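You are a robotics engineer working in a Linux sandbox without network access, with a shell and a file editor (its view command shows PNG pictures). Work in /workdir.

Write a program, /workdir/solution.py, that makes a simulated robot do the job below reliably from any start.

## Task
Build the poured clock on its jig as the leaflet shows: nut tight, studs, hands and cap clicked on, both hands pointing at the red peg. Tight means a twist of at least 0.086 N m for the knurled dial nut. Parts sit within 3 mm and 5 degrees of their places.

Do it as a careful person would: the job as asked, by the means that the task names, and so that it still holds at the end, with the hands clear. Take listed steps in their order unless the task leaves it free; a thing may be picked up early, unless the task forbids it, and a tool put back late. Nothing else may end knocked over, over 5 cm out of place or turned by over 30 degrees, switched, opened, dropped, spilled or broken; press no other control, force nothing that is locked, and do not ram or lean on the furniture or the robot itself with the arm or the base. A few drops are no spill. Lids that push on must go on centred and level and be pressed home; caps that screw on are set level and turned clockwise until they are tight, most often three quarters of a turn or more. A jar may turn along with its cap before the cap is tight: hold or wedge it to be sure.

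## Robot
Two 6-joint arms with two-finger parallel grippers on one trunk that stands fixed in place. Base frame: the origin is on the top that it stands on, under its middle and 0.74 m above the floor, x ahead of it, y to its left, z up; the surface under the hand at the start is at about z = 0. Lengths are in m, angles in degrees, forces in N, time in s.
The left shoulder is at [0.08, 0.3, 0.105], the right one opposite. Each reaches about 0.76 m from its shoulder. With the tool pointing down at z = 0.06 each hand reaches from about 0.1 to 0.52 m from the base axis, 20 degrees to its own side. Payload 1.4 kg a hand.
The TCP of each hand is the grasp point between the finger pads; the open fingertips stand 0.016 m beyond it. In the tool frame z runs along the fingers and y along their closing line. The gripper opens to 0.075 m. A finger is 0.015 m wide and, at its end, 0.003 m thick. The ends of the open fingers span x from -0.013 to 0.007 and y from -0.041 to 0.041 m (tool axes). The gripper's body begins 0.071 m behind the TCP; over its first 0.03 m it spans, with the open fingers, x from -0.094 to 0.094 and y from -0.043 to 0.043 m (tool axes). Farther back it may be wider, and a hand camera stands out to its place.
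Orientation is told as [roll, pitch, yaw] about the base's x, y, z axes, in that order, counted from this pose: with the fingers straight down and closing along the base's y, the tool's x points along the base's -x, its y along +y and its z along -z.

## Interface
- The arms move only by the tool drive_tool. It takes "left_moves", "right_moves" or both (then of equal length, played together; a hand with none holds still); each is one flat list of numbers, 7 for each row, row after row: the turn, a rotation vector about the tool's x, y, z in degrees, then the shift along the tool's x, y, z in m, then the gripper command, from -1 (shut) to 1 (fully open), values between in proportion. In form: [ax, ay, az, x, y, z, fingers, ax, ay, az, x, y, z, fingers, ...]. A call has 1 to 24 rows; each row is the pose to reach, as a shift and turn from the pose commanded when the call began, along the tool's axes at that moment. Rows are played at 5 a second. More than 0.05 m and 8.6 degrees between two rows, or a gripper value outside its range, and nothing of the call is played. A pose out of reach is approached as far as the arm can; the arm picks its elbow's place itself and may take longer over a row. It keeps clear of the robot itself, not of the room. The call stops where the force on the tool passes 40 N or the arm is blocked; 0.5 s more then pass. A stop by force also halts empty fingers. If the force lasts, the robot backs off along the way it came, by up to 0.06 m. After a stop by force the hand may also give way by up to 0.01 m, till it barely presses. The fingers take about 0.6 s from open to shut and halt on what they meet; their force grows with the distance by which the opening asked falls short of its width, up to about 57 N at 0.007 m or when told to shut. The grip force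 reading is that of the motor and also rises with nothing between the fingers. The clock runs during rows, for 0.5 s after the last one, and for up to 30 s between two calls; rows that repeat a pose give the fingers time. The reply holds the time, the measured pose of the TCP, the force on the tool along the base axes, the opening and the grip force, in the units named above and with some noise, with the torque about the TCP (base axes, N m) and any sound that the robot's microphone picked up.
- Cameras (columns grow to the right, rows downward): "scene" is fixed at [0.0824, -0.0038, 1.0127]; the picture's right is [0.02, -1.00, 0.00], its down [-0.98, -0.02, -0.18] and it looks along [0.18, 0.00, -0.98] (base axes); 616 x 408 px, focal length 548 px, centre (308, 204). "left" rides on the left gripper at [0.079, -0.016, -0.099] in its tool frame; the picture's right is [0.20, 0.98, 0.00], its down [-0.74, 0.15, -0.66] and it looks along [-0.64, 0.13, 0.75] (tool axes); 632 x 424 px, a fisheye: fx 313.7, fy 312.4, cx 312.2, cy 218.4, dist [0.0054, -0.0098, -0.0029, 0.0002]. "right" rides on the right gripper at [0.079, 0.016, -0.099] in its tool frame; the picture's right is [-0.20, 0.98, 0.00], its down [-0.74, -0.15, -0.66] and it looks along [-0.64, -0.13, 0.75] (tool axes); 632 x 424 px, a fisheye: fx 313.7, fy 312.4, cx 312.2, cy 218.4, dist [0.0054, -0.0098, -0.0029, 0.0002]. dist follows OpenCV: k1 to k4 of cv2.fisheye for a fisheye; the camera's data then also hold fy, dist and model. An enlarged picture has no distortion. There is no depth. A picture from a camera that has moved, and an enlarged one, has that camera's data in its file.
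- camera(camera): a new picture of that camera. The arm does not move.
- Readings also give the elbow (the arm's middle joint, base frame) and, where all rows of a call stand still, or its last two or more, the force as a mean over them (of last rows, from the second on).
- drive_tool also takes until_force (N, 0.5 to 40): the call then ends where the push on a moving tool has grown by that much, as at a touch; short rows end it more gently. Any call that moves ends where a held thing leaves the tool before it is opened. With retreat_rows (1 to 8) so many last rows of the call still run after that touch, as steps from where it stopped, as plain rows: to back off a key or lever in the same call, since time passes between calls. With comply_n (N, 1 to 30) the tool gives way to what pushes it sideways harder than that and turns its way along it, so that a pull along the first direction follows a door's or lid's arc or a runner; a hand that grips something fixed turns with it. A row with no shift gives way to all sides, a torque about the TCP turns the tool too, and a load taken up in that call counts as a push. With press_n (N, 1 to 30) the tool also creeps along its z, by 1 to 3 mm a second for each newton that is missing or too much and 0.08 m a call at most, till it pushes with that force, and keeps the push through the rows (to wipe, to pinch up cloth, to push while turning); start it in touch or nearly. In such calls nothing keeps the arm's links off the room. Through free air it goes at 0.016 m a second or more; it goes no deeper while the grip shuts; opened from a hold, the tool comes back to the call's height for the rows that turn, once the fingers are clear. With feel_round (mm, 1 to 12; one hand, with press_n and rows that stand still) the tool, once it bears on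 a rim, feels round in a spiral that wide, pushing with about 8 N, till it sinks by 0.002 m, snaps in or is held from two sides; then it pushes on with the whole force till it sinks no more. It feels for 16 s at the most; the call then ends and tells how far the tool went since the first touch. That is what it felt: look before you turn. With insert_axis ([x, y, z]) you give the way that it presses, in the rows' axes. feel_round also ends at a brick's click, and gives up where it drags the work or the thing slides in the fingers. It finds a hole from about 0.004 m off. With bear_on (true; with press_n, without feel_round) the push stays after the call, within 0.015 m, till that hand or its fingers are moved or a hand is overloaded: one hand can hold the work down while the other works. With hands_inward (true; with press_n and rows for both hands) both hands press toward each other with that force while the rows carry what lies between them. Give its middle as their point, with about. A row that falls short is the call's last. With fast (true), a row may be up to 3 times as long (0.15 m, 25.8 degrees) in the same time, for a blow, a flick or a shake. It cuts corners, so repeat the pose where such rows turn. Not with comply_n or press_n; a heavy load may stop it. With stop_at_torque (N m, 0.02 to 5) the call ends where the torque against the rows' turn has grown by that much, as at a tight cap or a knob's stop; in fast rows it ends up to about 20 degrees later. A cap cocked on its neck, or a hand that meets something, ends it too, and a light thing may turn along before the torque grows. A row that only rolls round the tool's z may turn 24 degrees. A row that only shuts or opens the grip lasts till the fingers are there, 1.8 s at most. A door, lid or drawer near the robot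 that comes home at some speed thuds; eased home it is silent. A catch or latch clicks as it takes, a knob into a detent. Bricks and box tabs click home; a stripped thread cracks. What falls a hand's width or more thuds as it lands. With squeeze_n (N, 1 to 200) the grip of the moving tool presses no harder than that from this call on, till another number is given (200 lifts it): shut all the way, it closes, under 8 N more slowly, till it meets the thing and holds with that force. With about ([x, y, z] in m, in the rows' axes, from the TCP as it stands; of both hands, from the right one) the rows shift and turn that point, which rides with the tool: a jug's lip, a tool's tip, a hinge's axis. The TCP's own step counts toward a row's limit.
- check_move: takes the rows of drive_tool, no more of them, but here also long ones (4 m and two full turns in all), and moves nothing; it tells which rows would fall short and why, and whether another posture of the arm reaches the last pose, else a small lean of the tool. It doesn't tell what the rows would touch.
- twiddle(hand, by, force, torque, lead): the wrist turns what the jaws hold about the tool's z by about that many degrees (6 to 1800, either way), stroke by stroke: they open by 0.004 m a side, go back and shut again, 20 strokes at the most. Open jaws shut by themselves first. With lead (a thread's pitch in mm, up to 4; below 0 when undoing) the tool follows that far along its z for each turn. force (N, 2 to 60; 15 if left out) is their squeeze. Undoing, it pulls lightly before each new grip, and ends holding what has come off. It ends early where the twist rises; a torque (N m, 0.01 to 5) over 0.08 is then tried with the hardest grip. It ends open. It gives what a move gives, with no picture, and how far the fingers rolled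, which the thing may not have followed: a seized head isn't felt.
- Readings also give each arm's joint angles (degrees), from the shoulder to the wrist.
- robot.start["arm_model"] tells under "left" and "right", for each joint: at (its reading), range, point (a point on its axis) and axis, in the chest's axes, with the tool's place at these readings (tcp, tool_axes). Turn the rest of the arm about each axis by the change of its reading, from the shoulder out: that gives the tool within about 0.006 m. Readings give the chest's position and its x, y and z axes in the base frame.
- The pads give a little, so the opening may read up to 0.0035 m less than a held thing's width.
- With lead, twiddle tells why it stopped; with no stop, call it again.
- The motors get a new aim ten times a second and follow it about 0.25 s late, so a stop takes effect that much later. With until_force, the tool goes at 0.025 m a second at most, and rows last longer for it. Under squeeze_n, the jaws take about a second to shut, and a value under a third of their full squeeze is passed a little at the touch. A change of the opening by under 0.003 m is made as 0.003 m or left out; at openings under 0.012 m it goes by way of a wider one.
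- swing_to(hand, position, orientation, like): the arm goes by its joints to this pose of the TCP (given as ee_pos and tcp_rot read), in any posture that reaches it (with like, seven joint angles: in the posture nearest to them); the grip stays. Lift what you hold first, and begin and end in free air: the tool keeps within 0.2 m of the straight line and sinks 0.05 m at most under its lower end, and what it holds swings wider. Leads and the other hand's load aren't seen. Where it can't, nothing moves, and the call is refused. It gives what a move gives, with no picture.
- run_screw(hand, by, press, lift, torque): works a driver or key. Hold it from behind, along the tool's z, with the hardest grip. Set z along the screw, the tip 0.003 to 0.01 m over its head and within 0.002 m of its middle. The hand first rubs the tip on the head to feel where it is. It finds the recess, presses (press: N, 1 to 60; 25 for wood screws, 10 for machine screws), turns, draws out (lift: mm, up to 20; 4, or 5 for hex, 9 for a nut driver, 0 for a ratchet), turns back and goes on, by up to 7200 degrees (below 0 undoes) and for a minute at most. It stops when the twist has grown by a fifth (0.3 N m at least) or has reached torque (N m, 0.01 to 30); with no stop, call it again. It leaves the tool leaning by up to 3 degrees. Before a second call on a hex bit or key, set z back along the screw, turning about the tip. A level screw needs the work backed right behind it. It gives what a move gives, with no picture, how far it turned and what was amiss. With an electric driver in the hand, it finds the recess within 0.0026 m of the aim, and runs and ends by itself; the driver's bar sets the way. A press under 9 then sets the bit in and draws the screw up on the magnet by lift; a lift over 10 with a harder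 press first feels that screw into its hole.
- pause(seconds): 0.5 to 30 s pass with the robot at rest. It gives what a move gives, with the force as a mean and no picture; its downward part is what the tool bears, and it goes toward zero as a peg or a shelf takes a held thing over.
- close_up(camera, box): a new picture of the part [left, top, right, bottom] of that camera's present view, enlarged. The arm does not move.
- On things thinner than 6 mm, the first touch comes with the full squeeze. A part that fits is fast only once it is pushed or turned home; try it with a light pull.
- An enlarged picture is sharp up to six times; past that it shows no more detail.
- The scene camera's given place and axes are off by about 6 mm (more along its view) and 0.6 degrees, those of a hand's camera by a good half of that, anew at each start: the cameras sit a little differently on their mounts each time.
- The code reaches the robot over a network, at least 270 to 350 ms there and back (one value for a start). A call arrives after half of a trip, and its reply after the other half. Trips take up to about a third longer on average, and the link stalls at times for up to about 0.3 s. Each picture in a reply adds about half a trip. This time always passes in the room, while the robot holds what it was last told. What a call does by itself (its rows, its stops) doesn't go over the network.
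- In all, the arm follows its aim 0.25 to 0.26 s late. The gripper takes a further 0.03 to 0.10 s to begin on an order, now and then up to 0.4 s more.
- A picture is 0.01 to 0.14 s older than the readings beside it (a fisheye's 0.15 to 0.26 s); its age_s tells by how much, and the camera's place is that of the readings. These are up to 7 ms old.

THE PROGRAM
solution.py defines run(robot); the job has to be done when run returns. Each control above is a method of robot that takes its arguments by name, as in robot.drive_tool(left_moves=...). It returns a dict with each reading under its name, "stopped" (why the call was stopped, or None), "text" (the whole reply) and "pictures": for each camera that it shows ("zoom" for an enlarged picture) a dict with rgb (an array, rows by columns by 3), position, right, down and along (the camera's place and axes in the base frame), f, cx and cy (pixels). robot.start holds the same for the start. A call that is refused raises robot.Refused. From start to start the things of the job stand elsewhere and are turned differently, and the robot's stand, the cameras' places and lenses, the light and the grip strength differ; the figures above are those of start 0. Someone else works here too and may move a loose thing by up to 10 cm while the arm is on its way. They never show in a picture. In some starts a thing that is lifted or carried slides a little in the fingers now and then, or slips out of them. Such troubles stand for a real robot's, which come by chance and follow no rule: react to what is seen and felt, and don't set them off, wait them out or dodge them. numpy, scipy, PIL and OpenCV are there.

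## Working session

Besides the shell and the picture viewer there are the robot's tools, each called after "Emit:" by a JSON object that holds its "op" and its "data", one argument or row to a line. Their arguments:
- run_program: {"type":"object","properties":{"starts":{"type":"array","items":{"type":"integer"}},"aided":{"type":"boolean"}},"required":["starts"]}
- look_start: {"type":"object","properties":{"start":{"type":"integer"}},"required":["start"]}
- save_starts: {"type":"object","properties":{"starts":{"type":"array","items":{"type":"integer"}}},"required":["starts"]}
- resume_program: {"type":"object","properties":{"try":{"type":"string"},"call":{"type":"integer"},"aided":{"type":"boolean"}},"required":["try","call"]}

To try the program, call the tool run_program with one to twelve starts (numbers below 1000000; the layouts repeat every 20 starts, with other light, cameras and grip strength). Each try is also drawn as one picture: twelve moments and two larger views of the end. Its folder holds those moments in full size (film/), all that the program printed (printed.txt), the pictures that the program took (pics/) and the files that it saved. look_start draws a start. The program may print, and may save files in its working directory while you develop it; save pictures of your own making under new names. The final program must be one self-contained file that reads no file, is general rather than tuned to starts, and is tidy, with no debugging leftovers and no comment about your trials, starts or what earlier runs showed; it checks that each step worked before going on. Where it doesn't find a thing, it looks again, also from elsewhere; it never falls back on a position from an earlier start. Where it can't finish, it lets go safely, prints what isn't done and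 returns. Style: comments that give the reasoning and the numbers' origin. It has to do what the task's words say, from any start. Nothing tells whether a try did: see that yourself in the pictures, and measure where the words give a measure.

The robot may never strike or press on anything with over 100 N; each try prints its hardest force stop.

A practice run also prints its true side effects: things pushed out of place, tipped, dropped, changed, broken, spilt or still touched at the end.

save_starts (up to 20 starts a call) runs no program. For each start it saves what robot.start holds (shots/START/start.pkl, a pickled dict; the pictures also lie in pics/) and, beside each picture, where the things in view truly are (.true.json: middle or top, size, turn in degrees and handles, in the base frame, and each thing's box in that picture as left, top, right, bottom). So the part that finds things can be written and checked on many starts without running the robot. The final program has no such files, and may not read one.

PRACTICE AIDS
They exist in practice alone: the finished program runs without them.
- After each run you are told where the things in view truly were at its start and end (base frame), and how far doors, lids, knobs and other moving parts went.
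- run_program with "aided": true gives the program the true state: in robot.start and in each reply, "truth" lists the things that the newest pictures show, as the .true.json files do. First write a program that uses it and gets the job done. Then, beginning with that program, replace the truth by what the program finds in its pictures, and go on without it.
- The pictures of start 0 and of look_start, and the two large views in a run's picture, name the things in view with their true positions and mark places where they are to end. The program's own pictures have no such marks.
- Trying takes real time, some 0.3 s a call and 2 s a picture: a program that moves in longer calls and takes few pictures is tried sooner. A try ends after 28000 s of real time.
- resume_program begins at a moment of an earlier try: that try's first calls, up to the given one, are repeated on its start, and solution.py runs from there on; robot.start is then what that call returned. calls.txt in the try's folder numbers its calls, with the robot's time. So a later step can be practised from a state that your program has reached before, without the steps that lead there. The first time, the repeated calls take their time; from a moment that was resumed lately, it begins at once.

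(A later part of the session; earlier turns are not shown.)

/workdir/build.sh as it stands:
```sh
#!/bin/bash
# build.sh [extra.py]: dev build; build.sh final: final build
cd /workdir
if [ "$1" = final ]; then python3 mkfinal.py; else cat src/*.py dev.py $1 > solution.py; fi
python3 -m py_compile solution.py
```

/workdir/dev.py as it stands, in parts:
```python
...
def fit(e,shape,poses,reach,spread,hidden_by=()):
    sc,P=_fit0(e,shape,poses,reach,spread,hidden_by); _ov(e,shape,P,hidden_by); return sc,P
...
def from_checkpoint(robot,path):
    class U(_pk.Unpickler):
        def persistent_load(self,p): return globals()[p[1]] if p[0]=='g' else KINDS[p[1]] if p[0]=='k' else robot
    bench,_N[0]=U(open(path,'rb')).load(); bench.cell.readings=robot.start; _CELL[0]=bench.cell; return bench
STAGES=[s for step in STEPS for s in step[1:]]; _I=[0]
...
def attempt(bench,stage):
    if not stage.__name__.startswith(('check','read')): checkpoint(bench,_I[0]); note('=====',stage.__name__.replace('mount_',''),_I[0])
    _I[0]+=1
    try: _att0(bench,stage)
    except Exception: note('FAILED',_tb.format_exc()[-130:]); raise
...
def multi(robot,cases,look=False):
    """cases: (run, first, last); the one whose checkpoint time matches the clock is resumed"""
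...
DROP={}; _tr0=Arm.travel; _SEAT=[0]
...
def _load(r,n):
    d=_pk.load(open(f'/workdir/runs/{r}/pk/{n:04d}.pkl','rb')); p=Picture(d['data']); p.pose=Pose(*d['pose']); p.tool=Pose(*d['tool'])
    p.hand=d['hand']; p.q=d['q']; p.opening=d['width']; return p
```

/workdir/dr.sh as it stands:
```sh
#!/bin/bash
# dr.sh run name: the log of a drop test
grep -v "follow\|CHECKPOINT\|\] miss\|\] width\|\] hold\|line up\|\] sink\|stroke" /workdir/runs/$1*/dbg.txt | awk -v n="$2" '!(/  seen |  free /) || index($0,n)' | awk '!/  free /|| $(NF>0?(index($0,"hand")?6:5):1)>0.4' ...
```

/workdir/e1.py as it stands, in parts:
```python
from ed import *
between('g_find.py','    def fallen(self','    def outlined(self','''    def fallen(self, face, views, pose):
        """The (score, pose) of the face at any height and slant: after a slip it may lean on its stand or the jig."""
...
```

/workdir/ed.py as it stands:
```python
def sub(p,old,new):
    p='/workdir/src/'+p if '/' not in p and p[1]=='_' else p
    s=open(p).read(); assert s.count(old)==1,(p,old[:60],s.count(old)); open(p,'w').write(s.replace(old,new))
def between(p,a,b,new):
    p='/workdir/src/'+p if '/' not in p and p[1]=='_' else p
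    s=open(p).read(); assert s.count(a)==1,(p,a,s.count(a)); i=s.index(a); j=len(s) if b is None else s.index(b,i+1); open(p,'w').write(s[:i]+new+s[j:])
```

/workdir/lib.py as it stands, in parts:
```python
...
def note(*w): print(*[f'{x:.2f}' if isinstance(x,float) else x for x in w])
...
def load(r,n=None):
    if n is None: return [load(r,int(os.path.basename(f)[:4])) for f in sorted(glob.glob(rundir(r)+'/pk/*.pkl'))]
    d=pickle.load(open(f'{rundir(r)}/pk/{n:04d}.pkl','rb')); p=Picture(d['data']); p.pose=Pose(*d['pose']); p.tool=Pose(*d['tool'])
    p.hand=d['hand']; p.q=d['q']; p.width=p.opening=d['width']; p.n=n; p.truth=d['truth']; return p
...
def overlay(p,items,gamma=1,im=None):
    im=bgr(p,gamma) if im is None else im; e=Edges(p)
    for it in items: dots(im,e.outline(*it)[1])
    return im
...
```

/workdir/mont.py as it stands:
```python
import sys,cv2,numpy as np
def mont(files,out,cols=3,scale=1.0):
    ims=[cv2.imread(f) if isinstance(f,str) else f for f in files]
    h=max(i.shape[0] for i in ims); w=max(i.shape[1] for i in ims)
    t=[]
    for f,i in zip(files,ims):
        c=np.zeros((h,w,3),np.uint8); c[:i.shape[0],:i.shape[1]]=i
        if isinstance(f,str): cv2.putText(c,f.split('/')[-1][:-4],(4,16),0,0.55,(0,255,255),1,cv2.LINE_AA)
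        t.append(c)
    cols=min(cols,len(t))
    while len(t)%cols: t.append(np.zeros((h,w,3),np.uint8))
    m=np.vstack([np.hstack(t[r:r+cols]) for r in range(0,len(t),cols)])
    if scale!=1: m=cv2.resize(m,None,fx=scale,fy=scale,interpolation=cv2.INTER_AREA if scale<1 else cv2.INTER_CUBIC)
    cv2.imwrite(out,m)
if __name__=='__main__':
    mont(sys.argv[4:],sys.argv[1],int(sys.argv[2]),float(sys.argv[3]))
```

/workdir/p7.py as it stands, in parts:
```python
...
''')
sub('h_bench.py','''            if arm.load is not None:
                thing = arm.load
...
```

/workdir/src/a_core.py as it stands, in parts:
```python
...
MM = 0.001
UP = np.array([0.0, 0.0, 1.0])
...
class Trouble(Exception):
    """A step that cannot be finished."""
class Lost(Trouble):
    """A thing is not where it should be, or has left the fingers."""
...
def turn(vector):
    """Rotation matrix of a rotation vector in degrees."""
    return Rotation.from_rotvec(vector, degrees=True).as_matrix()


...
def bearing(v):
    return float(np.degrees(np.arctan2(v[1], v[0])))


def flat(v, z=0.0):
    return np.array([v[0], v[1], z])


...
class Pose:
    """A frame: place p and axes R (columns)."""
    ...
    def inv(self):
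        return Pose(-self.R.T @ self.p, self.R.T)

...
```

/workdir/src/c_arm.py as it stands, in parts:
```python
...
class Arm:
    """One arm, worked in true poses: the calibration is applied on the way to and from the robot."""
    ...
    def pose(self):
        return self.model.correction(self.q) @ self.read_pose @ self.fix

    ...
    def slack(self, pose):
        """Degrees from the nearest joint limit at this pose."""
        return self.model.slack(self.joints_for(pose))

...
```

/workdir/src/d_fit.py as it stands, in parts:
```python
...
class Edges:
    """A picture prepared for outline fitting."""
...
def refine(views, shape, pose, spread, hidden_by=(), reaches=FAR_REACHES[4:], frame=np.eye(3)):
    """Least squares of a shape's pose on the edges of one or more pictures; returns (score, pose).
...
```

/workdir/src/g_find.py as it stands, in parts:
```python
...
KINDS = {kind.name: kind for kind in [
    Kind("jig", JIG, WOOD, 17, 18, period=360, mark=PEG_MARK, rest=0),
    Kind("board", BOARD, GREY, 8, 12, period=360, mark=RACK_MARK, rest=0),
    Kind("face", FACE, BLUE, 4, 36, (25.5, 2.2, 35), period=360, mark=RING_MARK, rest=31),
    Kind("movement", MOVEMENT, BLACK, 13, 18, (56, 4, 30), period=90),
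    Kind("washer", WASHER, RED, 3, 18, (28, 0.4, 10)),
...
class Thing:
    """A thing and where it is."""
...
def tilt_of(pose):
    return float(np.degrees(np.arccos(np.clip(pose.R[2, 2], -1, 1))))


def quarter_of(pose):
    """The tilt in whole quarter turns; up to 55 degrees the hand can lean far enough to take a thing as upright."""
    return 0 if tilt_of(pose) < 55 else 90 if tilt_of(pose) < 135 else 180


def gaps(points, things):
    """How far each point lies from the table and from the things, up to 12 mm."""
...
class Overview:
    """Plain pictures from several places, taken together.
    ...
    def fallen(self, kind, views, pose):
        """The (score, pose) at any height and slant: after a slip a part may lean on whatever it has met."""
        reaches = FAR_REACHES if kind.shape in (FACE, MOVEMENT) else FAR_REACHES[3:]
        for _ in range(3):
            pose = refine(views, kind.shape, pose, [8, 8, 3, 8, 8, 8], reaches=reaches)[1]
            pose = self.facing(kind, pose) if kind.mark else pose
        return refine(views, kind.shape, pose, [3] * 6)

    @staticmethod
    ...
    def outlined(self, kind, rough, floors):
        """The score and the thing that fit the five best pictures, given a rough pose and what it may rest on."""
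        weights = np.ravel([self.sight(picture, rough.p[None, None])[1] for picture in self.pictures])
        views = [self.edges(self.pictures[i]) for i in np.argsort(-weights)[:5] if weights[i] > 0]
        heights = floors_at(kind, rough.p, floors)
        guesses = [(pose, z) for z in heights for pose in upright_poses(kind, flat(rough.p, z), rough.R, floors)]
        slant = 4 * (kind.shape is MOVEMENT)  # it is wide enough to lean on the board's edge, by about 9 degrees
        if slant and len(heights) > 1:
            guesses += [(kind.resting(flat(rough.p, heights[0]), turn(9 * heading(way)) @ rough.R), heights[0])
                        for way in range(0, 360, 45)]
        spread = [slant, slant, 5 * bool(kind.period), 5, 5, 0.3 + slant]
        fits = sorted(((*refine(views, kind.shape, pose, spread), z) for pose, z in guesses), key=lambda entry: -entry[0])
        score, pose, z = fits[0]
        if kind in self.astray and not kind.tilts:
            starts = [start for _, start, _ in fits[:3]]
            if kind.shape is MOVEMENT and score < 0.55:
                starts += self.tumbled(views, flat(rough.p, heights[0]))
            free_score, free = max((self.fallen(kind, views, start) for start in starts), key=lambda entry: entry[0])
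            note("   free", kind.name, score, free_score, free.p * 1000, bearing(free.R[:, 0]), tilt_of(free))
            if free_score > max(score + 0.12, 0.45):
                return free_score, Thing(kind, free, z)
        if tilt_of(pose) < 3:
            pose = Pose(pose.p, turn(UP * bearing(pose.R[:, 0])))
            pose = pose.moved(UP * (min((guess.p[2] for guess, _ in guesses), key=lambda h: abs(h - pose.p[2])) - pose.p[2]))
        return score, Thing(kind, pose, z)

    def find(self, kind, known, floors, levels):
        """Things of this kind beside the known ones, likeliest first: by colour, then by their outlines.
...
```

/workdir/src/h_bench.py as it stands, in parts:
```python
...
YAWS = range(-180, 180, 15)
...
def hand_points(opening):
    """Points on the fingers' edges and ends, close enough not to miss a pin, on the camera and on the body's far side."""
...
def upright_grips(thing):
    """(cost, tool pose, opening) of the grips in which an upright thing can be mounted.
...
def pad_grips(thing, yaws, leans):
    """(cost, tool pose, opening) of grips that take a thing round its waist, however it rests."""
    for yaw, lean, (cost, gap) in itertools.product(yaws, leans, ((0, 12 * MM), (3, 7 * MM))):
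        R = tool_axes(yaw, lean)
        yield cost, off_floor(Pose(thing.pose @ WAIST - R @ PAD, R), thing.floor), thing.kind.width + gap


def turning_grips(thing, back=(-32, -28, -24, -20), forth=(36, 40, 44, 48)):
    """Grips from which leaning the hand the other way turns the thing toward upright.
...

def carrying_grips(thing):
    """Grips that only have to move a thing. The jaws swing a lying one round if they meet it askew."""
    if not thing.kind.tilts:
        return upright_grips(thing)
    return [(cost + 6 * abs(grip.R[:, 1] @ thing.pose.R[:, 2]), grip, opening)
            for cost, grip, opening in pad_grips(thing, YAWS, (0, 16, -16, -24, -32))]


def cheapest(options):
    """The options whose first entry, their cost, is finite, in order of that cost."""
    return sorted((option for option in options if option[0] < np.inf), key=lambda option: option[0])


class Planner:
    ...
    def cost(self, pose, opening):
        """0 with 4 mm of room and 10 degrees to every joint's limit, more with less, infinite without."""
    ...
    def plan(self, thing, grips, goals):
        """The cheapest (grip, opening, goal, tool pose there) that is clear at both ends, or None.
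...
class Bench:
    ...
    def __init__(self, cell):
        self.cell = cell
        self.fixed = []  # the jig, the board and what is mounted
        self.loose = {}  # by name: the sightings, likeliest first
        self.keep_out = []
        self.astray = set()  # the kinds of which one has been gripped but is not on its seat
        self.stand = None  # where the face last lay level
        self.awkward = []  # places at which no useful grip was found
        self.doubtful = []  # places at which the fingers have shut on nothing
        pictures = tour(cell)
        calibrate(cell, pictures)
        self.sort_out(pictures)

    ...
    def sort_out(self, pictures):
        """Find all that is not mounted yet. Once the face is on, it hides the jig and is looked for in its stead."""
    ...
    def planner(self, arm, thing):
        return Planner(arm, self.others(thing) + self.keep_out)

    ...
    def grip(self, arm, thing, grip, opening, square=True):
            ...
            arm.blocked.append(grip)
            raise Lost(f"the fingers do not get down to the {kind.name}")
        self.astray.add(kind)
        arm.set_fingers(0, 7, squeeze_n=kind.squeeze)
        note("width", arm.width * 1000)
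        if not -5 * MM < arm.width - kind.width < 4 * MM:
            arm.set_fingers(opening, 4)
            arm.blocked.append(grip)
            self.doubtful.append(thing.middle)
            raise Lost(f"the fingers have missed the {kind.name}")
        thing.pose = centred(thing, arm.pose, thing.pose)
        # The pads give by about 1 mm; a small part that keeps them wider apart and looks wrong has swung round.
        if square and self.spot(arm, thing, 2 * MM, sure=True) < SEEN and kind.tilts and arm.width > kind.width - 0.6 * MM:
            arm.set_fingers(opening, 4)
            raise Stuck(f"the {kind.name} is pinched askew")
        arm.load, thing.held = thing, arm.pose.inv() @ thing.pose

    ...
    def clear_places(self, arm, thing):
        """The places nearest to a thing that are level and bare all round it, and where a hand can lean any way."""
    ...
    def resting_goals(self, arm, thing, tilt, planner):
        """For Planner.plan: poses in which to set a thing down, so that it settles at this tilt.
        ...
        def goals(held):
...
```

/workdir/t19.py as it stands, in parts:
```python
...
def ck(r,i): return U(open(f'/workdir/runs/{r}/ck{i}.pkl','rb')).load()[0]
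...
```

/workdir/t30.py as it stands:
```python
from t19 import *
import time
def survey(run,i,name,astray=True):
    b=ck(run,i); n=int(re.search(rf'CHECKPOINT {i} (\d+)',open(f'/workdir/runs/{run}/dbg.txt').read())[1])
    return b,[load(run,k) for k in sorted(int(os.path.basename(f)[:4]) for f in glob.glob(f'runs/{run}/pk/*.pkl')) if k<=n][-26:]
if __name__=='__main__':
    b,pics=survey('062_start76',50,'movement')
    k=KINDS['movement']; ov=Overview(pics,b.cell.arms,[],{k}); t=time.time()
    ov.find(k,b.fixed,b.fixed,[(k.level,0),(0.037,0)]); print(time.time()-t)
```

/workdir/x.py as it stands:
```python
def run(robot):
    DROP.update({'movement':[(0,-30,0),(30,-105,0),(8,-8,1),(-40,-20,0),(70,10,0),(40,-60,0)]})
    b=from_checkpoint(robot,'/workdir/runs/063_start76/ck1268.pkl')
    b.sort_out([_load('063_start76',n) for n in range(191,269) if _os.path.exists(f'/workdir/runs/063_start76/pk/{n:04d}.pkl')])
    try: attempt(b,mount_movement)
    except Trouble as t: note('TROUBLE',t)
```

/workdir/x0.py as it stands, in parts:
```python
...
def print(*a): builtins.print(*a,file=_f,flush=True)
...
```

```bash
cd /workdir && W=110 ./dr.sh 064 movement | grep -v "seen movement 0\.[34]\|free"
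```

```text
[268]   seen movement 1.12 [356.3 -46.8  31.5] 103.90 114.09
[268] ===== movement 0
[271] spot movement 0.87 [356.6 -45.4  31.5] 114.71 [0.3 1.4 0. ]
[271] plan movement inf
[271] plan movement inf
[271] plan movement inf
[271] FAILED  1871, in fetch
    raise Trouble(f"there is no way to grip the {name}")
<run_path>.Trouble: there is no way to grip the movement

[271] TROUBLE there is no way to grip the movement
```

```bash
cd /workdir && cat > t32.py <<'E'
from t19 import *
import lib
b=ck('064_start76',0); th=b.loose['movement'][0]
lib.Arm.can_reach=lambda s,p:True
for arm in b.cell.arms.values():
    pl=b.planner(arm,th); print(arm.hand)
    for c,g,o in turning_grips(th)[::2]:
        pts=g@hand_points(o)
        print(f'  y{bearing(np.cross(g.R[:,1],UP)):.0f} tilt{180-tilt_of(g):.0f} cost {pl.cost(g,o):.1f} slack {arm.slack(g):.0f} gap {gaps(pts,pl.things).min()*1000:.1f}',end=';')
    print(); goals=b.resting_goals(arm,th,0,pl); print(len(b.clear_places(arm,th)),np.array(b.clear_places(arm,th))[:,:3].round(2).tolist())
    for c,g,o in turning_grips(th)[::2]:
        held=g.inv()@th.pose; gs=list(goals(held)); print(len(gs),f'{min([np.inf]+[m+pl.cost(x@held.inv(),0.064) for m,x in gs]):.1f}',end='; ')
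E
python3 t32.py
```

```text
right
  y-75 tilt32 cost inf slack 21 gap -25.3;  y-75 tilt28 cost inf slack 20 gap -25.1;  y-75 tilt24 cost inf slack 19 gap -22.7;  y-75 tilt20 cost inf slack 17 gap -15.5;  y105 tilt36 cost inf slack 44 gap -5.2;  y105 tilt40 cost inf slack 46 gap -8.3;  y105 tilt44 cost inf slack 45 gap -8.7;  y105 tilt48 cost inf slack 41 gap -9.0;
10 [[0.28, -0.16, 0.01], [0.34, -0.4, 0.0], [0.31, -0.4, 0.0], [0.28, -0.4, 0.0], [0.25, -0.4, 0.0], [0.34, -0.43, 0.0], [0.31, -0.43, 0.0], [0.28, -0.43, 0.0], [0.25, -0.43, 0.0], [0.22, -0.43, 0.0]]
960 17.1; 720 19.1; 480 21.1; 240 23.1; 240 23.6; 480 21.6; 720 19.6; 960 17.6; left
  y-75 tilt32 cost inf slack -inf gap -25.3;  y-75 tilt28 cost inf slack -inf gap -25.1;  y-75 tilt24 cost inf slack -inf gap -22.7;  y-75 tilt20 cost inf slack -inf gap -15.5;  y105 tilt36 cost inf slack -inf gap -5.2;  y105 tilt40 cost inf slack -inf gap -8.3;  y105 tilt44 cost inf slack -inf gap -8.7;  y105 tilt48 cost inf slack -inf gap -9.0;
10 [[0.34, 0.2, 0.0], [0.31, 0.2, 0.0], [0.28, 0.2, 0.0], [0.25, 0.2, 0.0], [0.34, 0.23, 0.0], [0.31, 0.23, 0.0], [0.28, 0.23, 0.0], [0.25, 0.23, 0.0], [0.34, 0.26, 0.0], [0.31, 0.26, 0.0]]
960 17.6; 720 19.8; 480 21.8; 240 23.8; 240 24.1; 480 23.3; 720 21.3; 960 18.5; 
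```

```bash
cd /workdir && python3 - <<'E'
import json,glob,numpy as np
for n in range(20):
    T={}
    for f in glob.glob(f'shots/{n}/pics/*.true.json'):
        for t in json.load(open(f))['things']: T[t['name']]=t
    def xs(t):
        a=np.radians(t['yaw']); return np.abs(np.cos(a))*t['size'][0]/2+np.abs(np.sin(a))*t['size'][1]/2
    if 'clock parts board' not in T: continue
    b=T['clock parts board']; e=b['centre'][0]+xs(b)
    print(n,f'{e:.3f}',[(k[:12],round(t['centre'][0]-xs(t)-e,3)) for k,t in T.items() if any(w in k for w in('leaflet','shorts','shirt'))],end=' | ' if n%2==0 else '\n')
print([T[k] for k in T if 'leaflet' in k or 'shorts' in k])
E
```

```text
Traceback (most recent call last):
  File "<stdin>", line 10, in <module>
  File "<stdin>", line 7, in xs
KeyError: 'yaw'
```

```bash
cd /workdir && python3 - <<'E'
import json,glob,numpy as np
for n in range(20):
    T={}
    for f in glob.glob(f'shots/{n}/pics/*.true.json'):
        for t in json.load(open(f))['things']: T[t['name']]=t
    def xs(t):
        a=np.radians(t.get('yaw',0)); return np.abs(np.cos(a))*t['size'][0]/2+np.abs(np.sin(a))*t['size'][1]/2
    if 'clock parts board' not in T: continue
    b=T['clock parts board']; e=b['centre'][0]+xs(b)
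    print(n,f'{e:.3f}',[(k[-5:],round(float(t['centre'][0]-xs(t)-e),3)) for k,t in T.items() if any(w in k for w in('leaflet','shorts','shirt')) and 'size' in t],end=' | ' if n%2==0 else '\n')
print([str(T[k])[:300] for k in T if 'leaflet' in k or 'shorts' in k])
E
```

```text
0 0.435 [] | 1 0.432 []
2 0.432 [] | 3 0.432 []
4 0.382 [('aflet', 0.04)] | 5 0.444 []
6 0.432 [] | 7 0.432 []
8 0.432 [] | 9 0.432 []
10 0.440 [] | 11 0.452 []
12 0.432 [] | 13 0.442 []
14 0.382 [] | 15 0.382 []
16 0.393 [] | 17 0.432 []
18 0.441 [] | 19 0.432 []
["{'name': 'pair of blue shorts', 'centre': [0.583, -0.384, 0.034], 'corners': [[0.502, -0.26, 0.003], [0.528, -0.489, 0.001], [0.676, -0.458, 0.034], [0.621, -0.235, 0.002]], 'top_z': 0.115, 'own_corners': [[0.629, -0.394, 0.001], [0.62, -0.265, 0.001], [0.516, -0.266, 0.006], [0.49, -0.414, 0.002]],"]
```

```bash
cd /workdir && python3 - <<'E'
import json,glob,numpy as np
for f in glob.glob(f'shots/4/pics/*.true.json'):
    for t in json.load(open(f))['things']:
        if 'leaflet' in t['name']: print(t)
        if 'shirt' in t['name'] or 'shorts' in t['name']: print(t['name'],t['corners'],t['top_z'])
E
python3 mont.py v/a.png 1 1.3 runs/064_start76/film/$(ls runs/064_start76/film | tail -1)
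```

```text
pair of blue shorts [[0.452, -0.21, 0.003], [0.478, -0.439, 0.001], [0.626, -0.408, 0.034], [0.571, -0.185, 0.002]] 0.115
{'name': 'clock leaflet', 'centre': [0.529, 0.126, 0.133], 'size': [0.42, 0.193, 0.265], 'yaw': -93.0, 'tilt': 0, 'foot_top_z': [0.0, 0.265], 'box': [287, 0, 519, 182]}
pair of blue shorts [[0.452, -0.21, 0.003], [0.478, -0.439, 0.001], [0.626, -0.408, 0.034], [0.571, -0.185, 0.002]] 0.115
{'name': 'clock leaflet', 'centre': [0.529, 0.126, 0.133], 'size': [0.42, 0.193, 0.265], 'yaw': -93.0, 'tilt': 0, 'foot_top_z': [0.0, 0.265], 'box': [440, 76, 655, 525]}
pair of blue shorts [[0.452, -0.21, 0.003], [0.478, -0.439, 0.001], [0.626, -0.408, 0.034], [0.571, -0.185, 0.002]] 0.115
{'name': 'clock leaflet', 'centre': [0.529, 0.126, 0.133], 'size': [0.42, 0.193, 0.265], 'yaw': -93.0, 'tilt': 0, 'foot_top_z': [0.0, 0.265], 'box': [-24, 15, 347, 538]}
```

View /workdir/v/a.png

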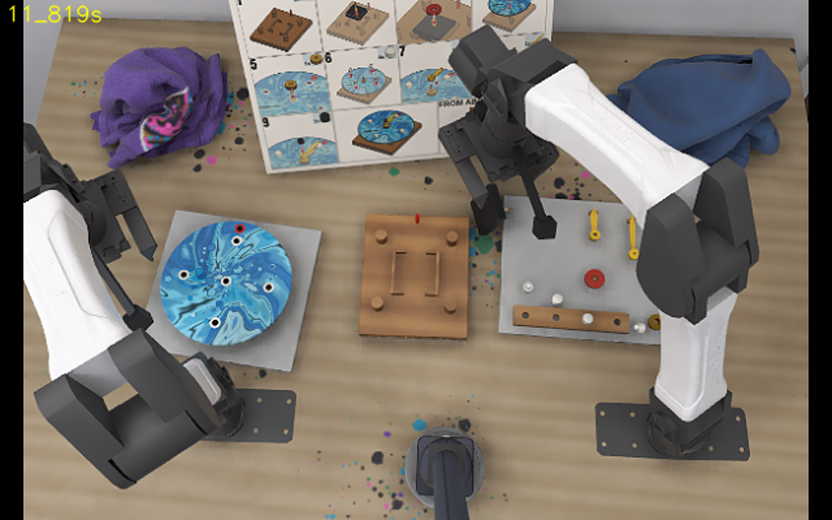

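```bash
cd /workdir && python3 - <<'E'
from ed import *
between('h_bench.py','def carrying_grips(thing):','def cheapest(','''def carrying_grips(thing):
    """Grips that only have to move a thing. The jaws swing a lying one round if they meet it askew."""
    if not thing.kind.tilts and quarter_of(thing.pose) == 0:
        return upright_grips(thing)
    yaws = YAWS if thing.kind.tilts else bearing(thing.pose.R[:, 2]) + np.array([0, 180])
    return [(cost + 6 * abs(grip.R[:, 1] @ thing.pose.R[:, 2]), grip, opening)
            for cost, grip, opening in pad_grips(thing, yaws, (0, 16, -16, -24, -32))]


''')
sub('h_bench.py','''        if not thing.kind.tilts:
            thing.pose = Pose(flat(thing.pose.p, thing.floor)''','''        if not thing.kind.tilts and quarter_of(goal) == 0:
            thing.pose = Pose(flat(thing.pose.p, thing.floor)''')
E
./build.sh x.py
```

```text
(no output)
```

Emit:
{"op": "resume_program", "data": {
  "try": "063_start76",
  "call": 270,
  "aided": true
}}

```text
start 76: the program ran to its end; ended at 3469 s after 951 calls; force stops 0; side effects: none; picture: runs/065_start76/film.png
truly, at the start (base frame, m): clock jig middle [0.262, 0.047, 0.023], turned -90.0 degrees; clock movement middle [0.328, -0.11, 0.036], turned 161.0 degrees; rubber washer middle [0.264, -0.204, 0.018], turned -92.0 degrees; poured clock face middle [0.235, 0.306, 0.034], turned -97.0 degrees; knurled dial nut middle [0.205, -0.287, 0.013], turned -92.0 degrees; hour stud middle [0.248, -0.111, 0.016], turned 135.0 degrees; hour stud middle [0.232, -0.151, 0.016], turned 82.0 degrees; hour stud middle [0.204, -0.191, 0.02], turned -92.0 degrees; hour stud middle [0.196, -0.263, 0.016], turned 179.0 degrees; short hour hand middle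 [0.348, -0.208, 0.02], turned -92.0 degrees; long minute hand middle [0.332, -0.262, 0.02], turned -92.0 degrees; centre cap middle [0.267, -0.278, 0.014], turned 25.0 degrees; pair of blue shorts middle [0.533, -0.384, 0.034], its own corners (two of the hem, then the upper outer ends) [[0.579, -0.394, 0.001], [0.57, -0.265, 0.001], [0.466, -0.266, 0.006], [0.44, -0.414, 0.002]], the middle of its top edge [0.513, -0.308, 0.001], 18% lying open; clock parts board middle [0.284, -0.205, 0.011], turned -92.0 degrees; clock face board middle [0.235, 0.306, 0.016], turned -97.0 degrees; purple t-shirt middle [0.518, 0.447, 0.035], its own corners (two of the hem, then the upper outer ends) [[0.599, 0.442, 0.002], [0.523, 0.424, 0.001], [0.502, 0.545, 0.001], [0.579, 0.374, 0.003]], the middle of its top edge [0.426, 0.5, 0.002], 17% lying open
truly, at the end (base frame, m): clock jig middle [0.262, 0.047, 0.023], turned -90.0 degrees; clock movement middle [0.262, 0.047, 0.045], turned -91.0 degrees; poured clock face middle [0.235, 0.306, 0.034], turned -97.0 degrees; hour stud middle [0.248, -0.112, 0.016], turned 135.0 degrees; hour stud middle [0.232, -0.152, 0.016], turned 82.0 degrees; hour stud middle [0.204, -0.191, 0.02], turned -92.0 degrees; short hour hand middle [0.348, -0.208, 0.02], turned -92.0 degrees; clock face board middle [0.235, 0.306, 0.016], turned -97.0 degrees; clock parts board middle [0.283, -0.206, 0.011], turned -92.0 degrees; clock leaflet middle [0.542, 0.082, 0.133], turned -82.0 degrees; purple t-shirt middle [0.518, 0.447, 0.035], its own corners (two of the hem, then the upper outer ends) [[0.599, 0.442, 0.002], [0.523, 0.424, 0.001], [0.502, 0.545, 0.001], [0.579, 0.374, 0.003]], the middle of its top edge [0.426, 0.5, 0.002], 17% lying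 open
```

```bash
cd /workdir && W=110 ./dr.sh 065 movement | grep -v "seen movement 0\.[34]\|free"
```

```text
[268]   seen movement 1.12 [356.3 -46.8  31.5] 103.90 114.09
[268] ===== movement 0
[271] spot movement 0.88 [356.6 -45.4  31.5] 114.70 [0.3 1.4 0. ]
[271] plan movement inf
[274] plan movement 1.83 (357,-48,43 y105 l0) 68.00 (248,-438,40 y-15 l-24)
[278] spot movement 0.77 [355.2 -44.8  31.2] 114.26 [-1.4  0.5 -0.3]
[285] set down [ 0.3 -0.7  0.4] [-3.1  2.1 -0.6]
[292] spot movement 0.87 [ 247.2 -440.    27.3] 90.31 [ 0.1 -1.6 -1.9]
[315] plan movement 9.83 (236,-437,38 y-15 l40) 68.00 (190,-475,23 y-90 l-32)
[319] spot movement 0.91 [ 246.6 -437.9   27.6] 90.68 [-0.6  2.2  0.3]
[323] spot movement 0.90 [ 246.9 -436.8   27.7] 90.64 [-0.1 -0.   0. ]
[328] set down [-0.1  1.6  0.1] [-0.6 -1.5  0.3]
[335] spot movement 0.91 [ 189.7 -465.8    0. ] 0.00 [0.2 0.1 0. ]
[337] plan movement 0.76 (190,-463,21 y-90 l16) 68.00 (262,45,39 y90 l16)
[341] spot movement 0.88 [ 189.2 -466.1   -0. ] 0.00 [-0.5 -0.3 -0. ]
[345] spot movement 0.76 [ 189.  -465.4   -0. ] 0.00 [ 0.4  0.7 -0. ]
[350] DROPPED movement 0 -30 0
[350] LOST dropped
[429] TRUTH clock movement [0.261, -0.017, 0.045] 89.00 tilt 0
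[429]   seen movement 1.26 [260.9 -16.1  18. ] -1.33 0.00
[432] spot movement 0.82 [260.6 -15.8  18. ] 0.00 [-0.3  0.3  0. ]
[434] plan movement 3.99 (261,-18,39 y89 l16) 68.00 (262,45,39 y90 l16)
[437] spot movement 0.85 [260.3 -16.4  18. ] 0.00 [-0.3 -0.6 -0. ]
[441] spot movement 0.78 [260.  -16.1  18. ] 0.00 [0.4 0.3 0. ]
[445] DROPPED movement 30 -105 0
[445] LOST dropped
[524] TRUTH clock movement [0.272, -0.055, 0.036] 89.00 tilt 24
[524]   seen movement 1.19 [271.3 -50.3  25.2] 178.53 155.47
[527] spot movement 0.85 [271.9 -50.8  25.8] 155.63 [ 0.6 -0.5  0.6]
[547] plan movement 2.05 (269,-45,34 y120 l-20) 68.00 (218,-404,48 y15 l48)
[551] spot movement 0.93 [269.4 -50.1  25. ] 156.44 [-2.5  0.8 -0.8]
[553] LOST the fingers do not get down to the movement
[633] TRUTH clock movement [0.272, -0.056, 0.036] 88.00 tilt 23
[633]   seen movement 1.19 [271.8 -51.1  25.9] 177.70 156.21
[636] spot movement 0.85 [271.6 -51.5  25.8] 156.73 [-0.3 -0.4 -0.1]
[657] plan movement 17.32 (269,-59,32 y75 l48) 68.00 (245,-419,47 y30 l-32)
[661] spot movement 0.68 [270.2 -52.7  25.7] 157.78 [-1.4 -1.2 -0.2]
[665] spot movement 0.23 [271.2 -51.8  27.3] 157.21 [0.6 1.  1.6]
[667] NOTE slid movement 0.65 [ 2.2  0.5 -0.4] [ 0.5 -0.8 -7.4]
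[670] set down [-0.1 -0.1 -1.3] [-3.3  0.5  0.4]
[677] spot movement 0.09 [ 232.8 -416.3   33.4] 123.51 [-7.8  4.9 -0.6]
[756] TRUTH clock movement [0.23, -0.439, 0.027] 35.00 tilt 0
[756]   seen movement 1.36 [ 229.2 -437.8    0. ] 35.25 0.00
[759] spot movement 0.88 [ 229.4 -439.2    0. ] 0.00 [ 0.2 -1.3  0. ]
[761] plan movement 0.51 (228,-437,21 y-55 l16) 68.00 (262,45,39 y90 l16)
[764] spot movement 0.86 [ 229.3 -438.7   -0. ] 0.00 [-0.1  0.5 -0. ]
[768] spot movement 0.79 [ 228.8 -438.8    0. ] 0.00 [ 0.   0.3 -0. ]
[773] DROPPED movement 8 -8 1
[773] LOST dropped
[853] TRUTH clock movement [0.271, 0.039, 0.053] -180.00 tilt 0
[853]   seen movement 1.26 [270.6  39.   18. ] -0.03 0.00
[856] spot movement 0.76 [274.6  45.1  18. ] 0.00 [4.  6.1 0. ]
[858] plan movement 0.69 (275,43,39 y90 l16) 68.00 (262,45,39 y90 l16)
[861] spot movement 0.39 [270.9  50.   18. ] 0.00 [-3.6  4.9  0. ]
[865] spot movement 0.26 [273.1  52.4  18. ] 0.00 [1.7 2.4 0. ]
[867] NOTE slid movement 0.39 [-2.6 -0.8 -0.8] [-0.5 -8.8 -0.9]
[869] DROPPED movement -40 -20 0
[869] LOST dropped
[948] TRUTH clock movement [0.265, 0.045, 0.05] -164.00 tilt 11
[948]   seen movement 1.08 [266.7  40.8  23.9] 15.61 10.79
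[951] spot movement 0.85 [266.4  41.7  22.4] 11.15 [-0.3  0.8 -1.5]
[953] plan movement 0.85 (266,43,44 y106 l5) 68.00 (262,45,39 y90 l16)
[956] spot movement 0.83 [265.3  41.7  22.3] 10.50 [-1.1  0.1 -0.2]
[960] spot movement 0.78 [264.9  40.8  23. ] 10.75 [ 0.1 -0.9  0.8]
[964] DROPPED movement 70 10 0
[964] LOST dropped
[1043] TRUTH clock movement [0.311, 0.044, 0.051] -176.00 tilt 12
[1043]   seen movement 1.33 [304.2  44.2  24.2] 3.52 12.75
[1046] spot movement 0.82 [304.7  45.9  23.4] 12.32 [ 0.5  1.7 -0.8]
[1048] plan movement 3.89 (307,46,44 y4 l4) 68.00 (262,45,39 y90 l16)
[1051] spot movement 0.85 [306.4  44.6  23.3] 12.00 [ 1.7 -1.2 -0.1]
[1055] spot movement 0.80 [305.6  44.3  24.1] 12.45 [-0.9 -0.1  0.8]
[1059] DROPPED movement 40 -60 0
[1059] LOST dropped
[1138] TRUTH clock movement [0.286, 0.078, 0.034] 104.00 tilt 126
[1138]   seen movement 1.16 [291.9  57.3  49.1] -76.78 125.48
[1141] spot movement 0.97 [291.   57.7  49.3] 125.42 [-0.9  0.4  0.2]
[1141] plan movement inf
[1145] plan movement 2.77 (290,62,60 y104 l0) 68.00 (235,-374,39 y-60 l36)
[1148] spot movement 0.97 [291.1  57.5  49.9] 125.04 [ 0.2 -0.3  0.7]
[1156] set down [ 1.6 -1.3  0.3] [1.2 1.3 5. ]
[1163] spot movement 0.86 [ 239.6 -378.7   27. ] 89.92 [ 0.9  0.6 -1.4]
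[1176] plan movement 6.00 (245,-389,38 y-60 l-32) 68.00 (268,-453,18 y-30 l48)
[1180] spot movement 0.86 [ 239.9 -379.5   25.4] 88.59 [ 0.4 -0.8 -1.6]
[1184] spot movement 0.76 [ 240.3 -380.4   25.3] 87.26 [ 0.5 -0.8 -0.1]
[1189] set down [ 1.3 -1.5  0.7] [ 1.9 -2.5  1.6]
[1196] spot movement 0.87 [ 283.  -462.3    0. ] 0.00 [ 4.8 -2.1  0. ]
[1198] plan movement 0.41 (281,-461,21 y-29 l16) 68.00 (262,45,39 y90 l16)
[1201] spot movement 0.86 [ 282.9 -461.8    0. ] 0.00 [-0.2  0.5 -0. ]
[1205] spot movement 0.73 [ 281.5 -461.3   -0. ] 0.00 [-1.3  0.7 -0. ]
[1210] NOTE slid movement 0.60 [-0.5  0.3 -2.1] [ 0.2 -3.8  1. ]
[1212] NOTE slid movement 0.69 [ 0.7  0.2 -0.6] [-0.  -0.7 -0.2]
[1215] laid [ 0.4 -1.   0.8] [0.3 1.2 2.8]
[1219] spot movement 0.86 [262.2  47.6  18. ] 0.00 [0.8 0.4 0. ]
```

```bash
cd /workdir && python3 - <<'E'
from ed import *
sub('g_find.py','''        return refine(views, kind.shape, pose, [3] * 6)
''','''        score, pose = refine(views, kind.shape, pose, [3] * 6)
        return score * ((pose @ kind.shape.points)[:, 2].min() > -5 * MM), pose  # no part of it is under the table
''')
between('g_find.py','''        if tilt_of(pose) < 3:''','''        return score, Thing(kind, pose, z)''','''        level = min((guess.p[2] for guess, _ in guesses), key=lambda height: abs(height - pose.p[2]))
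        if tilt_of(pose) < 3 and abs(level - pose.p[2]) < 4 * MM:
            pose = Pose(flat(pose.p, level), turn(UP * bearing(pose.R[:, 0])))
''')
E
cat > t33.py <<'E'
from t30 import *
import lib
lib.note=lambda *w: print(*[f'{x:.2f}' if isinstance(x,float) else x for x in w]) if 'seen' in w[0] else None
for i in (1524,1853):
    b,pics=survey('065_start76',i,'movement')
    k=KINDS['movement']; ov=Overview(pics,b.cell.arms,[],{k})
    th=ov.find(k,b.fixed,b.fixed,[(k.level,0),(0.037,0)])
E
python3 t33.py; grep CHECKPOINT runs/045_start70/dbg.txt | tr '\n' ' '
cat > x.py <<'E'
def run(robot):
    DROP.update({'washer':[(0,0,1),(15,-15,1),(0,-40,0),(35,-35,0),(0,-10,0),(6,0,1)],'nut':[(0,0,1),(5,0,1),(0,-30,0),(0,-8,0)]})
    try: multi(robot,[('045_start70',1,4)])
    except Trouble as t: note('TROUBLE',t)
E
./build.sh x.py
```

```text
  seen movement 1.14 [271.36 -43.62  10.86] 88.27 24.61
  seen movement 0.44 [ 71.67 295.34   6.14] 85.43 6.83
  seen movement 0.43 [  67.26 -293.74    1.52] 2.29 6.62
  seen movement 1.26 [270.57  39.03  25.99] -0.03 0.85
  seen movement 0.39 [ 69.45 308.22   4.63] -0.63 6.33
[80] CHECKPOINT 0 80 [184] CHECKPOINT 1 184 [218] CHECKPOINT 2 218 [247] CHECKPOINT 3 247 [286] CHECKPOINT 4 286 [378] CHECKPOINT 6 378 [409] CHECKPOINT 8 409 [444] CHECKPOINT 10 444 [483] CHECKPOINT 12 483 [587] CHECKPOINT 14 587 [628] CHECKPOINT 16 628 [668] CHECKPOINT 18 668 
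```

Emit:
{"op": "resume_program", "data": {
  "try": "045_start70",
  "call": 184,
  "aided": true
}}

```text
start 70: the program ran to its end; ended at 2266 s after 605 calls; force stops 0; side effects: none; picture: runs/066_start70/film.png
truly, at the start (base frame, m): clock jig middle [0.289, 0.0, 0.023], turned -171.0 degrees; clock movement middle [0.342, -0.167, 0.036], turned -76.0 degrees; rubber washer middle [0.306, -0.264, 0.018], turned -94.0 degrees; poured clock face middle [0.314, 0.256, 0.034], turned -107.0 degrees; knurled dial nut middle [0.26, -0.346, 0.013], turned -130.0 degrees; hour stud middle [0.253, -0.165, 0.02], turned -94.0 degrees; hour stud middle [0.175, -0.192, 0.007], turned 97.0 degrees; hour stud middle [0.247, -0.249, 0.02], turned -94.0 degrees; hour stud middle [0.244, -0.291, 0.02], turned -94.0 degrees; short hour hand middle [0.391, -0.27, 0.02], turned -94.0 degrees; long minute hand middle [0.373, -0.324, 0.02], turned -94.0 degrees; centre cap middle [0.333, -0.392, 0.014], turned 82.0 degrees; clock face board middle [0.314, 0.256, 0.016], turned -107.0 degrees; clock parts board middle [0.326, -0.265, 0.011], turned -94.0 degrees; purple t-shirt middle [0.568, 0.397, 0.035], its own corners (two of the hem, then the upper outer ends) [[0.649, 0.392, 0.002], [0.573, 0.374, 0.001], [0.552, 0.495, 0.001], [0.629, 0.324, 0.003]], the middle of its top edge [0.476, 0.45, 0.002], 17% lying open; pair of blue shorts middle [0.583, -0.434, 0.034], its own corners (two of the hem, then the upper outer ends) [[0.629, -0.444, 0.001], [0.62, -0.315, 0.001], [0.516, -0.316, 0.006], [0.49, -0.464, 0.002]], the middle of its top edge [0.563, -0.358, 0.001], 18% lying open
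truly, at the end (base frame, m): clock jig middle [0.289, 0.0, 0.023], turned -171.0 degrees; clock movement middle [0.289, 0.0, 0.045], turned -81.0 degrees; rubber washer middle [0.325, -0.005, 0.03], turned 110.0 degrees; poured clock face middle [0.314, 0.256, 0.034], turned -107.0 degrees; knurled dial nut middle [0.26, -0.346, 0.013], turned -130.0 degrees; hour stud middle [0.253, -0.165, 0.02], turned -94.0 degrees; hour stud middle [0.175, -0.192, 0.007], turned 97.0 degrees; hour stud middle [0.247, -0.249, 0.02], turned -94.0 degrees; hour stud middle [0.244, -0.291, 0.02], turned -94.0 degrees; short hour hand middle [0.391, -0.27, 0.02], turned -94.0 degrees; long minute hand middle [0.373, -0.324, 0.02], turned -94.0 degrees; centre cap middle [0.333, -0.392, 0.014], turned 82.0 degrees; clock face board middle [0.314, 0.256, 0.016], turned -107.0 degrees; clock leaflet middle [0.573, 0.038, 0.133], turned -88.0 degrees; clock parts board middle [0.326, -0.265, 0.011], turned -94.0 degrees; purple t-shirt middle [0.568, 0.397, 0.035], its own corners (two of the hem, then the upper outer ends) [[0.649, 0.392, 0.002], [0.573, 0.374, 0.001], [0.552, 0.495, 0.001], [0.629, 0.324, 0.003]], the middle of its top edge [0.476, 0.45, 0.002], 17% lying open
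```

```bash
cd /workdir && W=100 ./dr.sh 066 XX | grep -v "free\|\] plan.*[0-9])$" | awk '!/\] spot/ || $4<0.6' ; grep "seen \(washer\|nut\) \(1\|0\.[7-9]\)" runs/066*/dbg.txt | cut -c1-70 | awk '{k=$1 $3; if(!(k in s)){s[k]=1; print}}' | grep -v "nut.*-3[0-9][0-9]"
```

```text
[184] ===== washer 1
[204] spot washer 0.47 [ 307.8 -264.1   16. ] 0.00 [ 1.1 -0.8  0. ]
[209] DROPPED washer 0 0 1
[209] LOST dropped
[289] TRUTH rubber washer [0.288, 0.0, 0.036] -58.00 tilt 0
[292] at seat washer 0.94 [-1.4 -0.3 -0.2] 0.19
[307] DROPPED washer 15 -15 1
[307] LOST dropped
[386] TRUTH rubber washer [0.305, -0.014, 0.036] -59.00 tilt 0
[389] at seat washer 0.11 [0.  1.  8.7] 2.29
[412] DROPPED washer 0 -40 0
[412] LOST dropped
[491] TRUTH rubber washer [0.308, -0.01, 0.036] 12.00 tilt 0
[494] at seat washer 0.07 [-0.3  1.4  8.9] 1.85
[517] DROPPED washer 35 -35 0
[517] LOST dropped
[596] TRUTH rubber washer [0.307, -0.006, 0.036] 67.00 tilt 0
[599] at seat washer 0.14 [-0.5  1.7  9. ] 1.85
[618] spot washer 0.54 [307.2  -5.4  34. ] 0.00 [0.1 0.3 0. ]
[622] DROPPED washer 0 -10 0
[622] LOST dropped
[701] TRUTH rubber washer [0.325, -0.005, 0.03] 110.00 tilt 54
[704] at seat washer 0.11 [0.4 1.4 8.2] 1.84
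[707] spot washer 0.27 [316.2  -8.5  27.7] 46.18 [-5.5 -2.8 -0.4]
[786] TRUTH rubber washer [0.325, -0.005, 0.03] 110.00 tilt 54
[789] plan washer inf
[789] plan washer inf
[789] plan washer inf
[789] FAILED ne 1873, in fetch
    raise Trouble(f"there is no way to grip the {name}")
<run_path>.Trouble: there is no way to grip the washer

[789] TROUBLE there is no way to grip the washer
[289]   seen washer 1.37 [288.   -0.5  34. ] 0.00 0.00
[386]   seen washer 1.53 [304.5 -14.5  34. ] 0.00 0.00
[491]   seen washer 1.54 [307.1 -10.1  34. ] 0.00 0.00
[596]   seen washer 1.46 [306.2  -6.1  34. ] 0.00 0.00
[701]   seen washer 0.76 [321.7  -5.8  28.1] -4.66 44.71
[786]   seen washer 0.84 [323.1  -5.3  27.3] 2.26 53.39
```

```bash
cd /workdir && python3 - <<'E'
from ed import *
sub('h_bench.py','''    if not thing.kind.tilts and quarter_of(thing.pose) == 0:
        return upright_grips(thing)
    yaws = YAWS if thing.kind.tilts else bearing(thing.pose.R[:, 2]) + np.array([0, 180])
''','''    if thing.kind.period and quarter_of(thing.pose) == 0:
        return upright_grips(thing)
    yaws = bearing(thing.pose.R[:, 2]) + np.array([0, 180]) if thing.kind.period else YAWS
''')
E
cat >> dev.py <<'E'
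def after_survey(robot,run,n,first,last):
    """resume at the checkpoint made just before sort_out at call n"""
    b=from_checkpoint(robot,f'/workdir/runs/{run}/ck{1000+n}.pkl'); _I[0]=first
    b.sort_out([_load(run,k) for k in range(n) if _os.path.exists(f'/workdir/runs/{run}/pk/{k:04d}.pkl')][-26:])
    try:
        for s in STAGES[first:last]: attempt(b,s)
    except Trouble as t: note('TROUBLE',t)
E
cat > x.py <<'E'
def run(robot):
    DROP.update({'washer':[(10,-50,1),(6,0,1)],'nut':[(0,0,1),(5,0,1),(0,-30,0),(0,-8,0)]})
    after_survey(robot,'066_start70',786,1,4)
E
./build.sh x.py; sed -n '785,787p' runs/066_start70/calls.txt; grep "^78[56] " runs/066_start70/calls.log | cut -c1-60
```

```text
785 2229.4 s drive_tool
786 2229.8 s camera
787 2259.3 s check_move
785 drive_tool {} l rows=18 last=[  -0.3  -18.8   15.5 -262.
786 camera {'camera': 'scene'} t=None wall=0.6 stopped=None 
```

Emit:
{"op": "resume_program", "data": {
  "try": "066_start70",
  "call": 786,
  "aided": true
}}

```text
start 70: the program ran to its end; ended at 2269 s after 6 calls; force stops 0; side effects: none; picture: runs/067_start70/film.png
truly, at the start (base frame, m): clock jig middle [0.289, 0.0, 0.023], turned -171.0 degrees; clock movement middle [0.342, -0.167, 0.036], turned -76.0 degrees; rubber washer middle [0.306, -0.264, 0.018], turned -94.0 degrees; poured clock face middle [0.314, 0.256, 0.034], turned -107.0 degrees; knurled dial nut middle [0.26, -0.346, 0.013], turned -130.0 degrees; hour stud middle [0.253, -0.165, 0.02], turned -94.0 degrees; hour stud middle [0.175, -0.192, 0.007], turned 97.0 degrees; hour stud middle [0.247, -0.249, 0.02], turned -94.0 degrees; hour stud middle [0.244, -0.291, 0.02], turned -94.0 degrees; short hour hand middle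 [0.391, -0.27, 0.02], turned -94.0 degrees; long minute hand middle [0.373, -0.324, 0.02], turned -94.0 degrees; centre cap middle [0.333, -0.392, 0.014], turned 82.0 degrees; clock face board middle [0.314, 0.256, 0.016], turned -107.0 degrees; clock parts board middle [0.326, -0.265, 0.011], turned -94.0 degrees; purple t-shirt middle [0.568, 0.397, 0.035], its own corners (two of the hem, then the upper outer ends) [[0.649, 0.392, 0.002], [0.573, 0.374, 0.001], [0.552, 0.495, 0.001], [0.629, 0.324, 0.003]], the middle of its top edge [0.476, 0.45, 0.002], 17% lying open; pair of blue shorts middle [0.583, -0.434, 0.034], its own corners (two of the hem, then the upper outer ends) [[0.629, -0.444, 0.001], [0.62, -0.315, 0.001], [0.516, -0.316, 0.006], [0.49, -0.464, 0.002]], the middle of its top edge [0.563, -0.358, 0.001], 18% lying open
truly, at the end (base frame, m): clock jig middle [0.289, 0.0, 0.023], turned -171.0 degrees; clock movement middle [0.288, 0.001, 0.045], turned -80.0 degrees; rubber washer middle [0.344, 0.001, 0.02], turned 77.0 degrees; poured clock face middle [0.314, 0.256, 0.034], turned -107.0 degrees; knurled dial nut middle [0.26, -0.346, 0.013], turned -130.0 degrees; hour stud middle [0.253, -0.165, 0.02], turned -94.0 degrees; hour stud middle [0.175, -0.192, 0.007], turned 97.0 degrees; hour stud middle [0.247, -0.249, 0.02], turned -94.0 degrees; hour stud middle [0.244, -0.291, 0.02], turned -94.0 degrees; short hour hand middle [0.391, -0.27, 0.02], turned -94.0 degrees; long minute hand middle [0.373, -0.324, 0.02], turned -94.0 degrees; centre cap middle [0.333, -0.392, 0.014], turned 82.0 degrees; clock face board middle [0.314, 0.256, 0.016], turned -107.0 degrees; clock leaflet middle [0.573, 0.038, 0.133], turned -88.0 degrees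; clock parts board middle [0.326, -0.265, 0.011], turned -94.0 degrees; purple t-shirt middle [0.568, 0.397, 0.035], its own corners (two of the hem, then the upper outer ends) [[0.649, 0.392, 0.002], [0.573, 0.374, 0.001], [0.552, 0.495, 0.001], [0.629, 0.324, 0.003]], the middle of its top edge [0.476, 0.45, 0.002], 17% lying open
```

```bash
cd /workdir && W=100 ./dr.sh 067 XX | grep -v "free\|\] plan.*[0-9])$\|LOST dropped" | awk '!/\] spot/ || $4<0.6'
```

```text
[786] ===== washer 1
[789] at seat washer 0.10 [-1.4  1.2  9.9] 1.91
[792] spot washer 0.34 [316.2  -3.7  27. ] 55.21 [-6.8  1.6 -0.3]
[792] plan washer inf
[792] plan washer inf
[792] plan washer inf
[792] FAILED ne 1873, in fetch
    raise Trouble(f"there is no way to grip the {name}")
<run_path>.Trouble: there is no way to grip the washer

[792] TROUBLE there is no way to grip the washer
```

```bash
cd /workdir && python3 - <<'E'
from ed import *
sub('h_bench.py','''                raise Trouble(f"there is no way to grip the {name}")
''','''                self.doubtful.append(thing.middle)
                raise Lost(f"there is no way to grip the {name} as it is seen")
''')
sub('h_bench.py','''# places at which the fingers have shut on nothing''','''# places of sightings that have come to nothing''')
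E
grep "^\[789\]" runs/066*/dbg.txt | head -4 | cut -c1-100; cat > t34.py <<'E'
from t30 import *
import lib
lib.Arm.can_reach=lambda s,p:True
b,pics=survey('066_start70',1786,'w')
k=KINDS['washer']; ov=Overview(pics,b.cell.arms,[],{k})
th=ov.find(k,b.fixed,b.fixed,[(k.level,0),(0.037,0)])[0]
arm=b.cell.arms['right']; b.loose['washer']=[th]
e=Edges(load('066_start70',789))
print(fit(e,k.shape,[th.pose],0.01,[2,2,3,3,3,1],b.fixed)[0])
pl=b.planner(arm,th)
print([ (round(c+pl.cost(g,o),1),round(bearing(np.cross(g.R[:,1],UP))),round(180-tilt_of(g))) for c,g,o in carrying_grips(th) if pl.cost(g,o)<99][:30])
pl.plan(th,carrying_grips(th),b.resting_goals(arm,th,0,pl))
mont([overlay(load('066_start70',n),[(k.shape,th.pose,b.fixed)]) for n in (707,789)],'v/a.png',2,0.7) if 0 else cv2.imwrite('v/a.png',cv2.resize(np.hstack([overlay(load('066_start70',n),[(k.shape,th.pose,b.fixed)]) for n in (707,789)]),None,fx=.6,fy=.6))
E
python3 t34.py | grep -v "free washer.* 0\.[0-3][0-9] \["
```

```text
[789] spot washer 0.84 [322.2  -4.3  28.4] 53.69 [-0.9  1.   1.1]
[789] plan washer inf
[789] plan washer inf
[789] plan washer inf
   free washer 0.19 0.66 [323.07  -5.31  27.3 ] 2.26 53.39
   free washer -0.05 -0.00 [335.98 -22.01  31.28] 0.74 21.37
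   free washer 0.19 0.50 [322.58  -5.5   26.6 ] -0.16 40.43
  seen washer 0.84 [323.07  -5.31  27.3 ] 2.26 53.39
0.8440647156707725
[(np.float64(9.4), -15, 16), (np.float64(3.2), 0, 0), (np.float64(8.1), 0, 0), (np.float64(1.0), 0, 16), (np.float64(7.0), 0, 16), (np.float64(6.7), 15, 0), (np.float64(9.2), 15, 0), (np.float64(5.3), 15, 16), (np.float64(7.9), 15, 16)]
plan washer 6.76 <lib.Pose object at 0x7ff7c44ce7b0> 40.00 <lib.Pose object at 0x7ff7c473bfb0>
```

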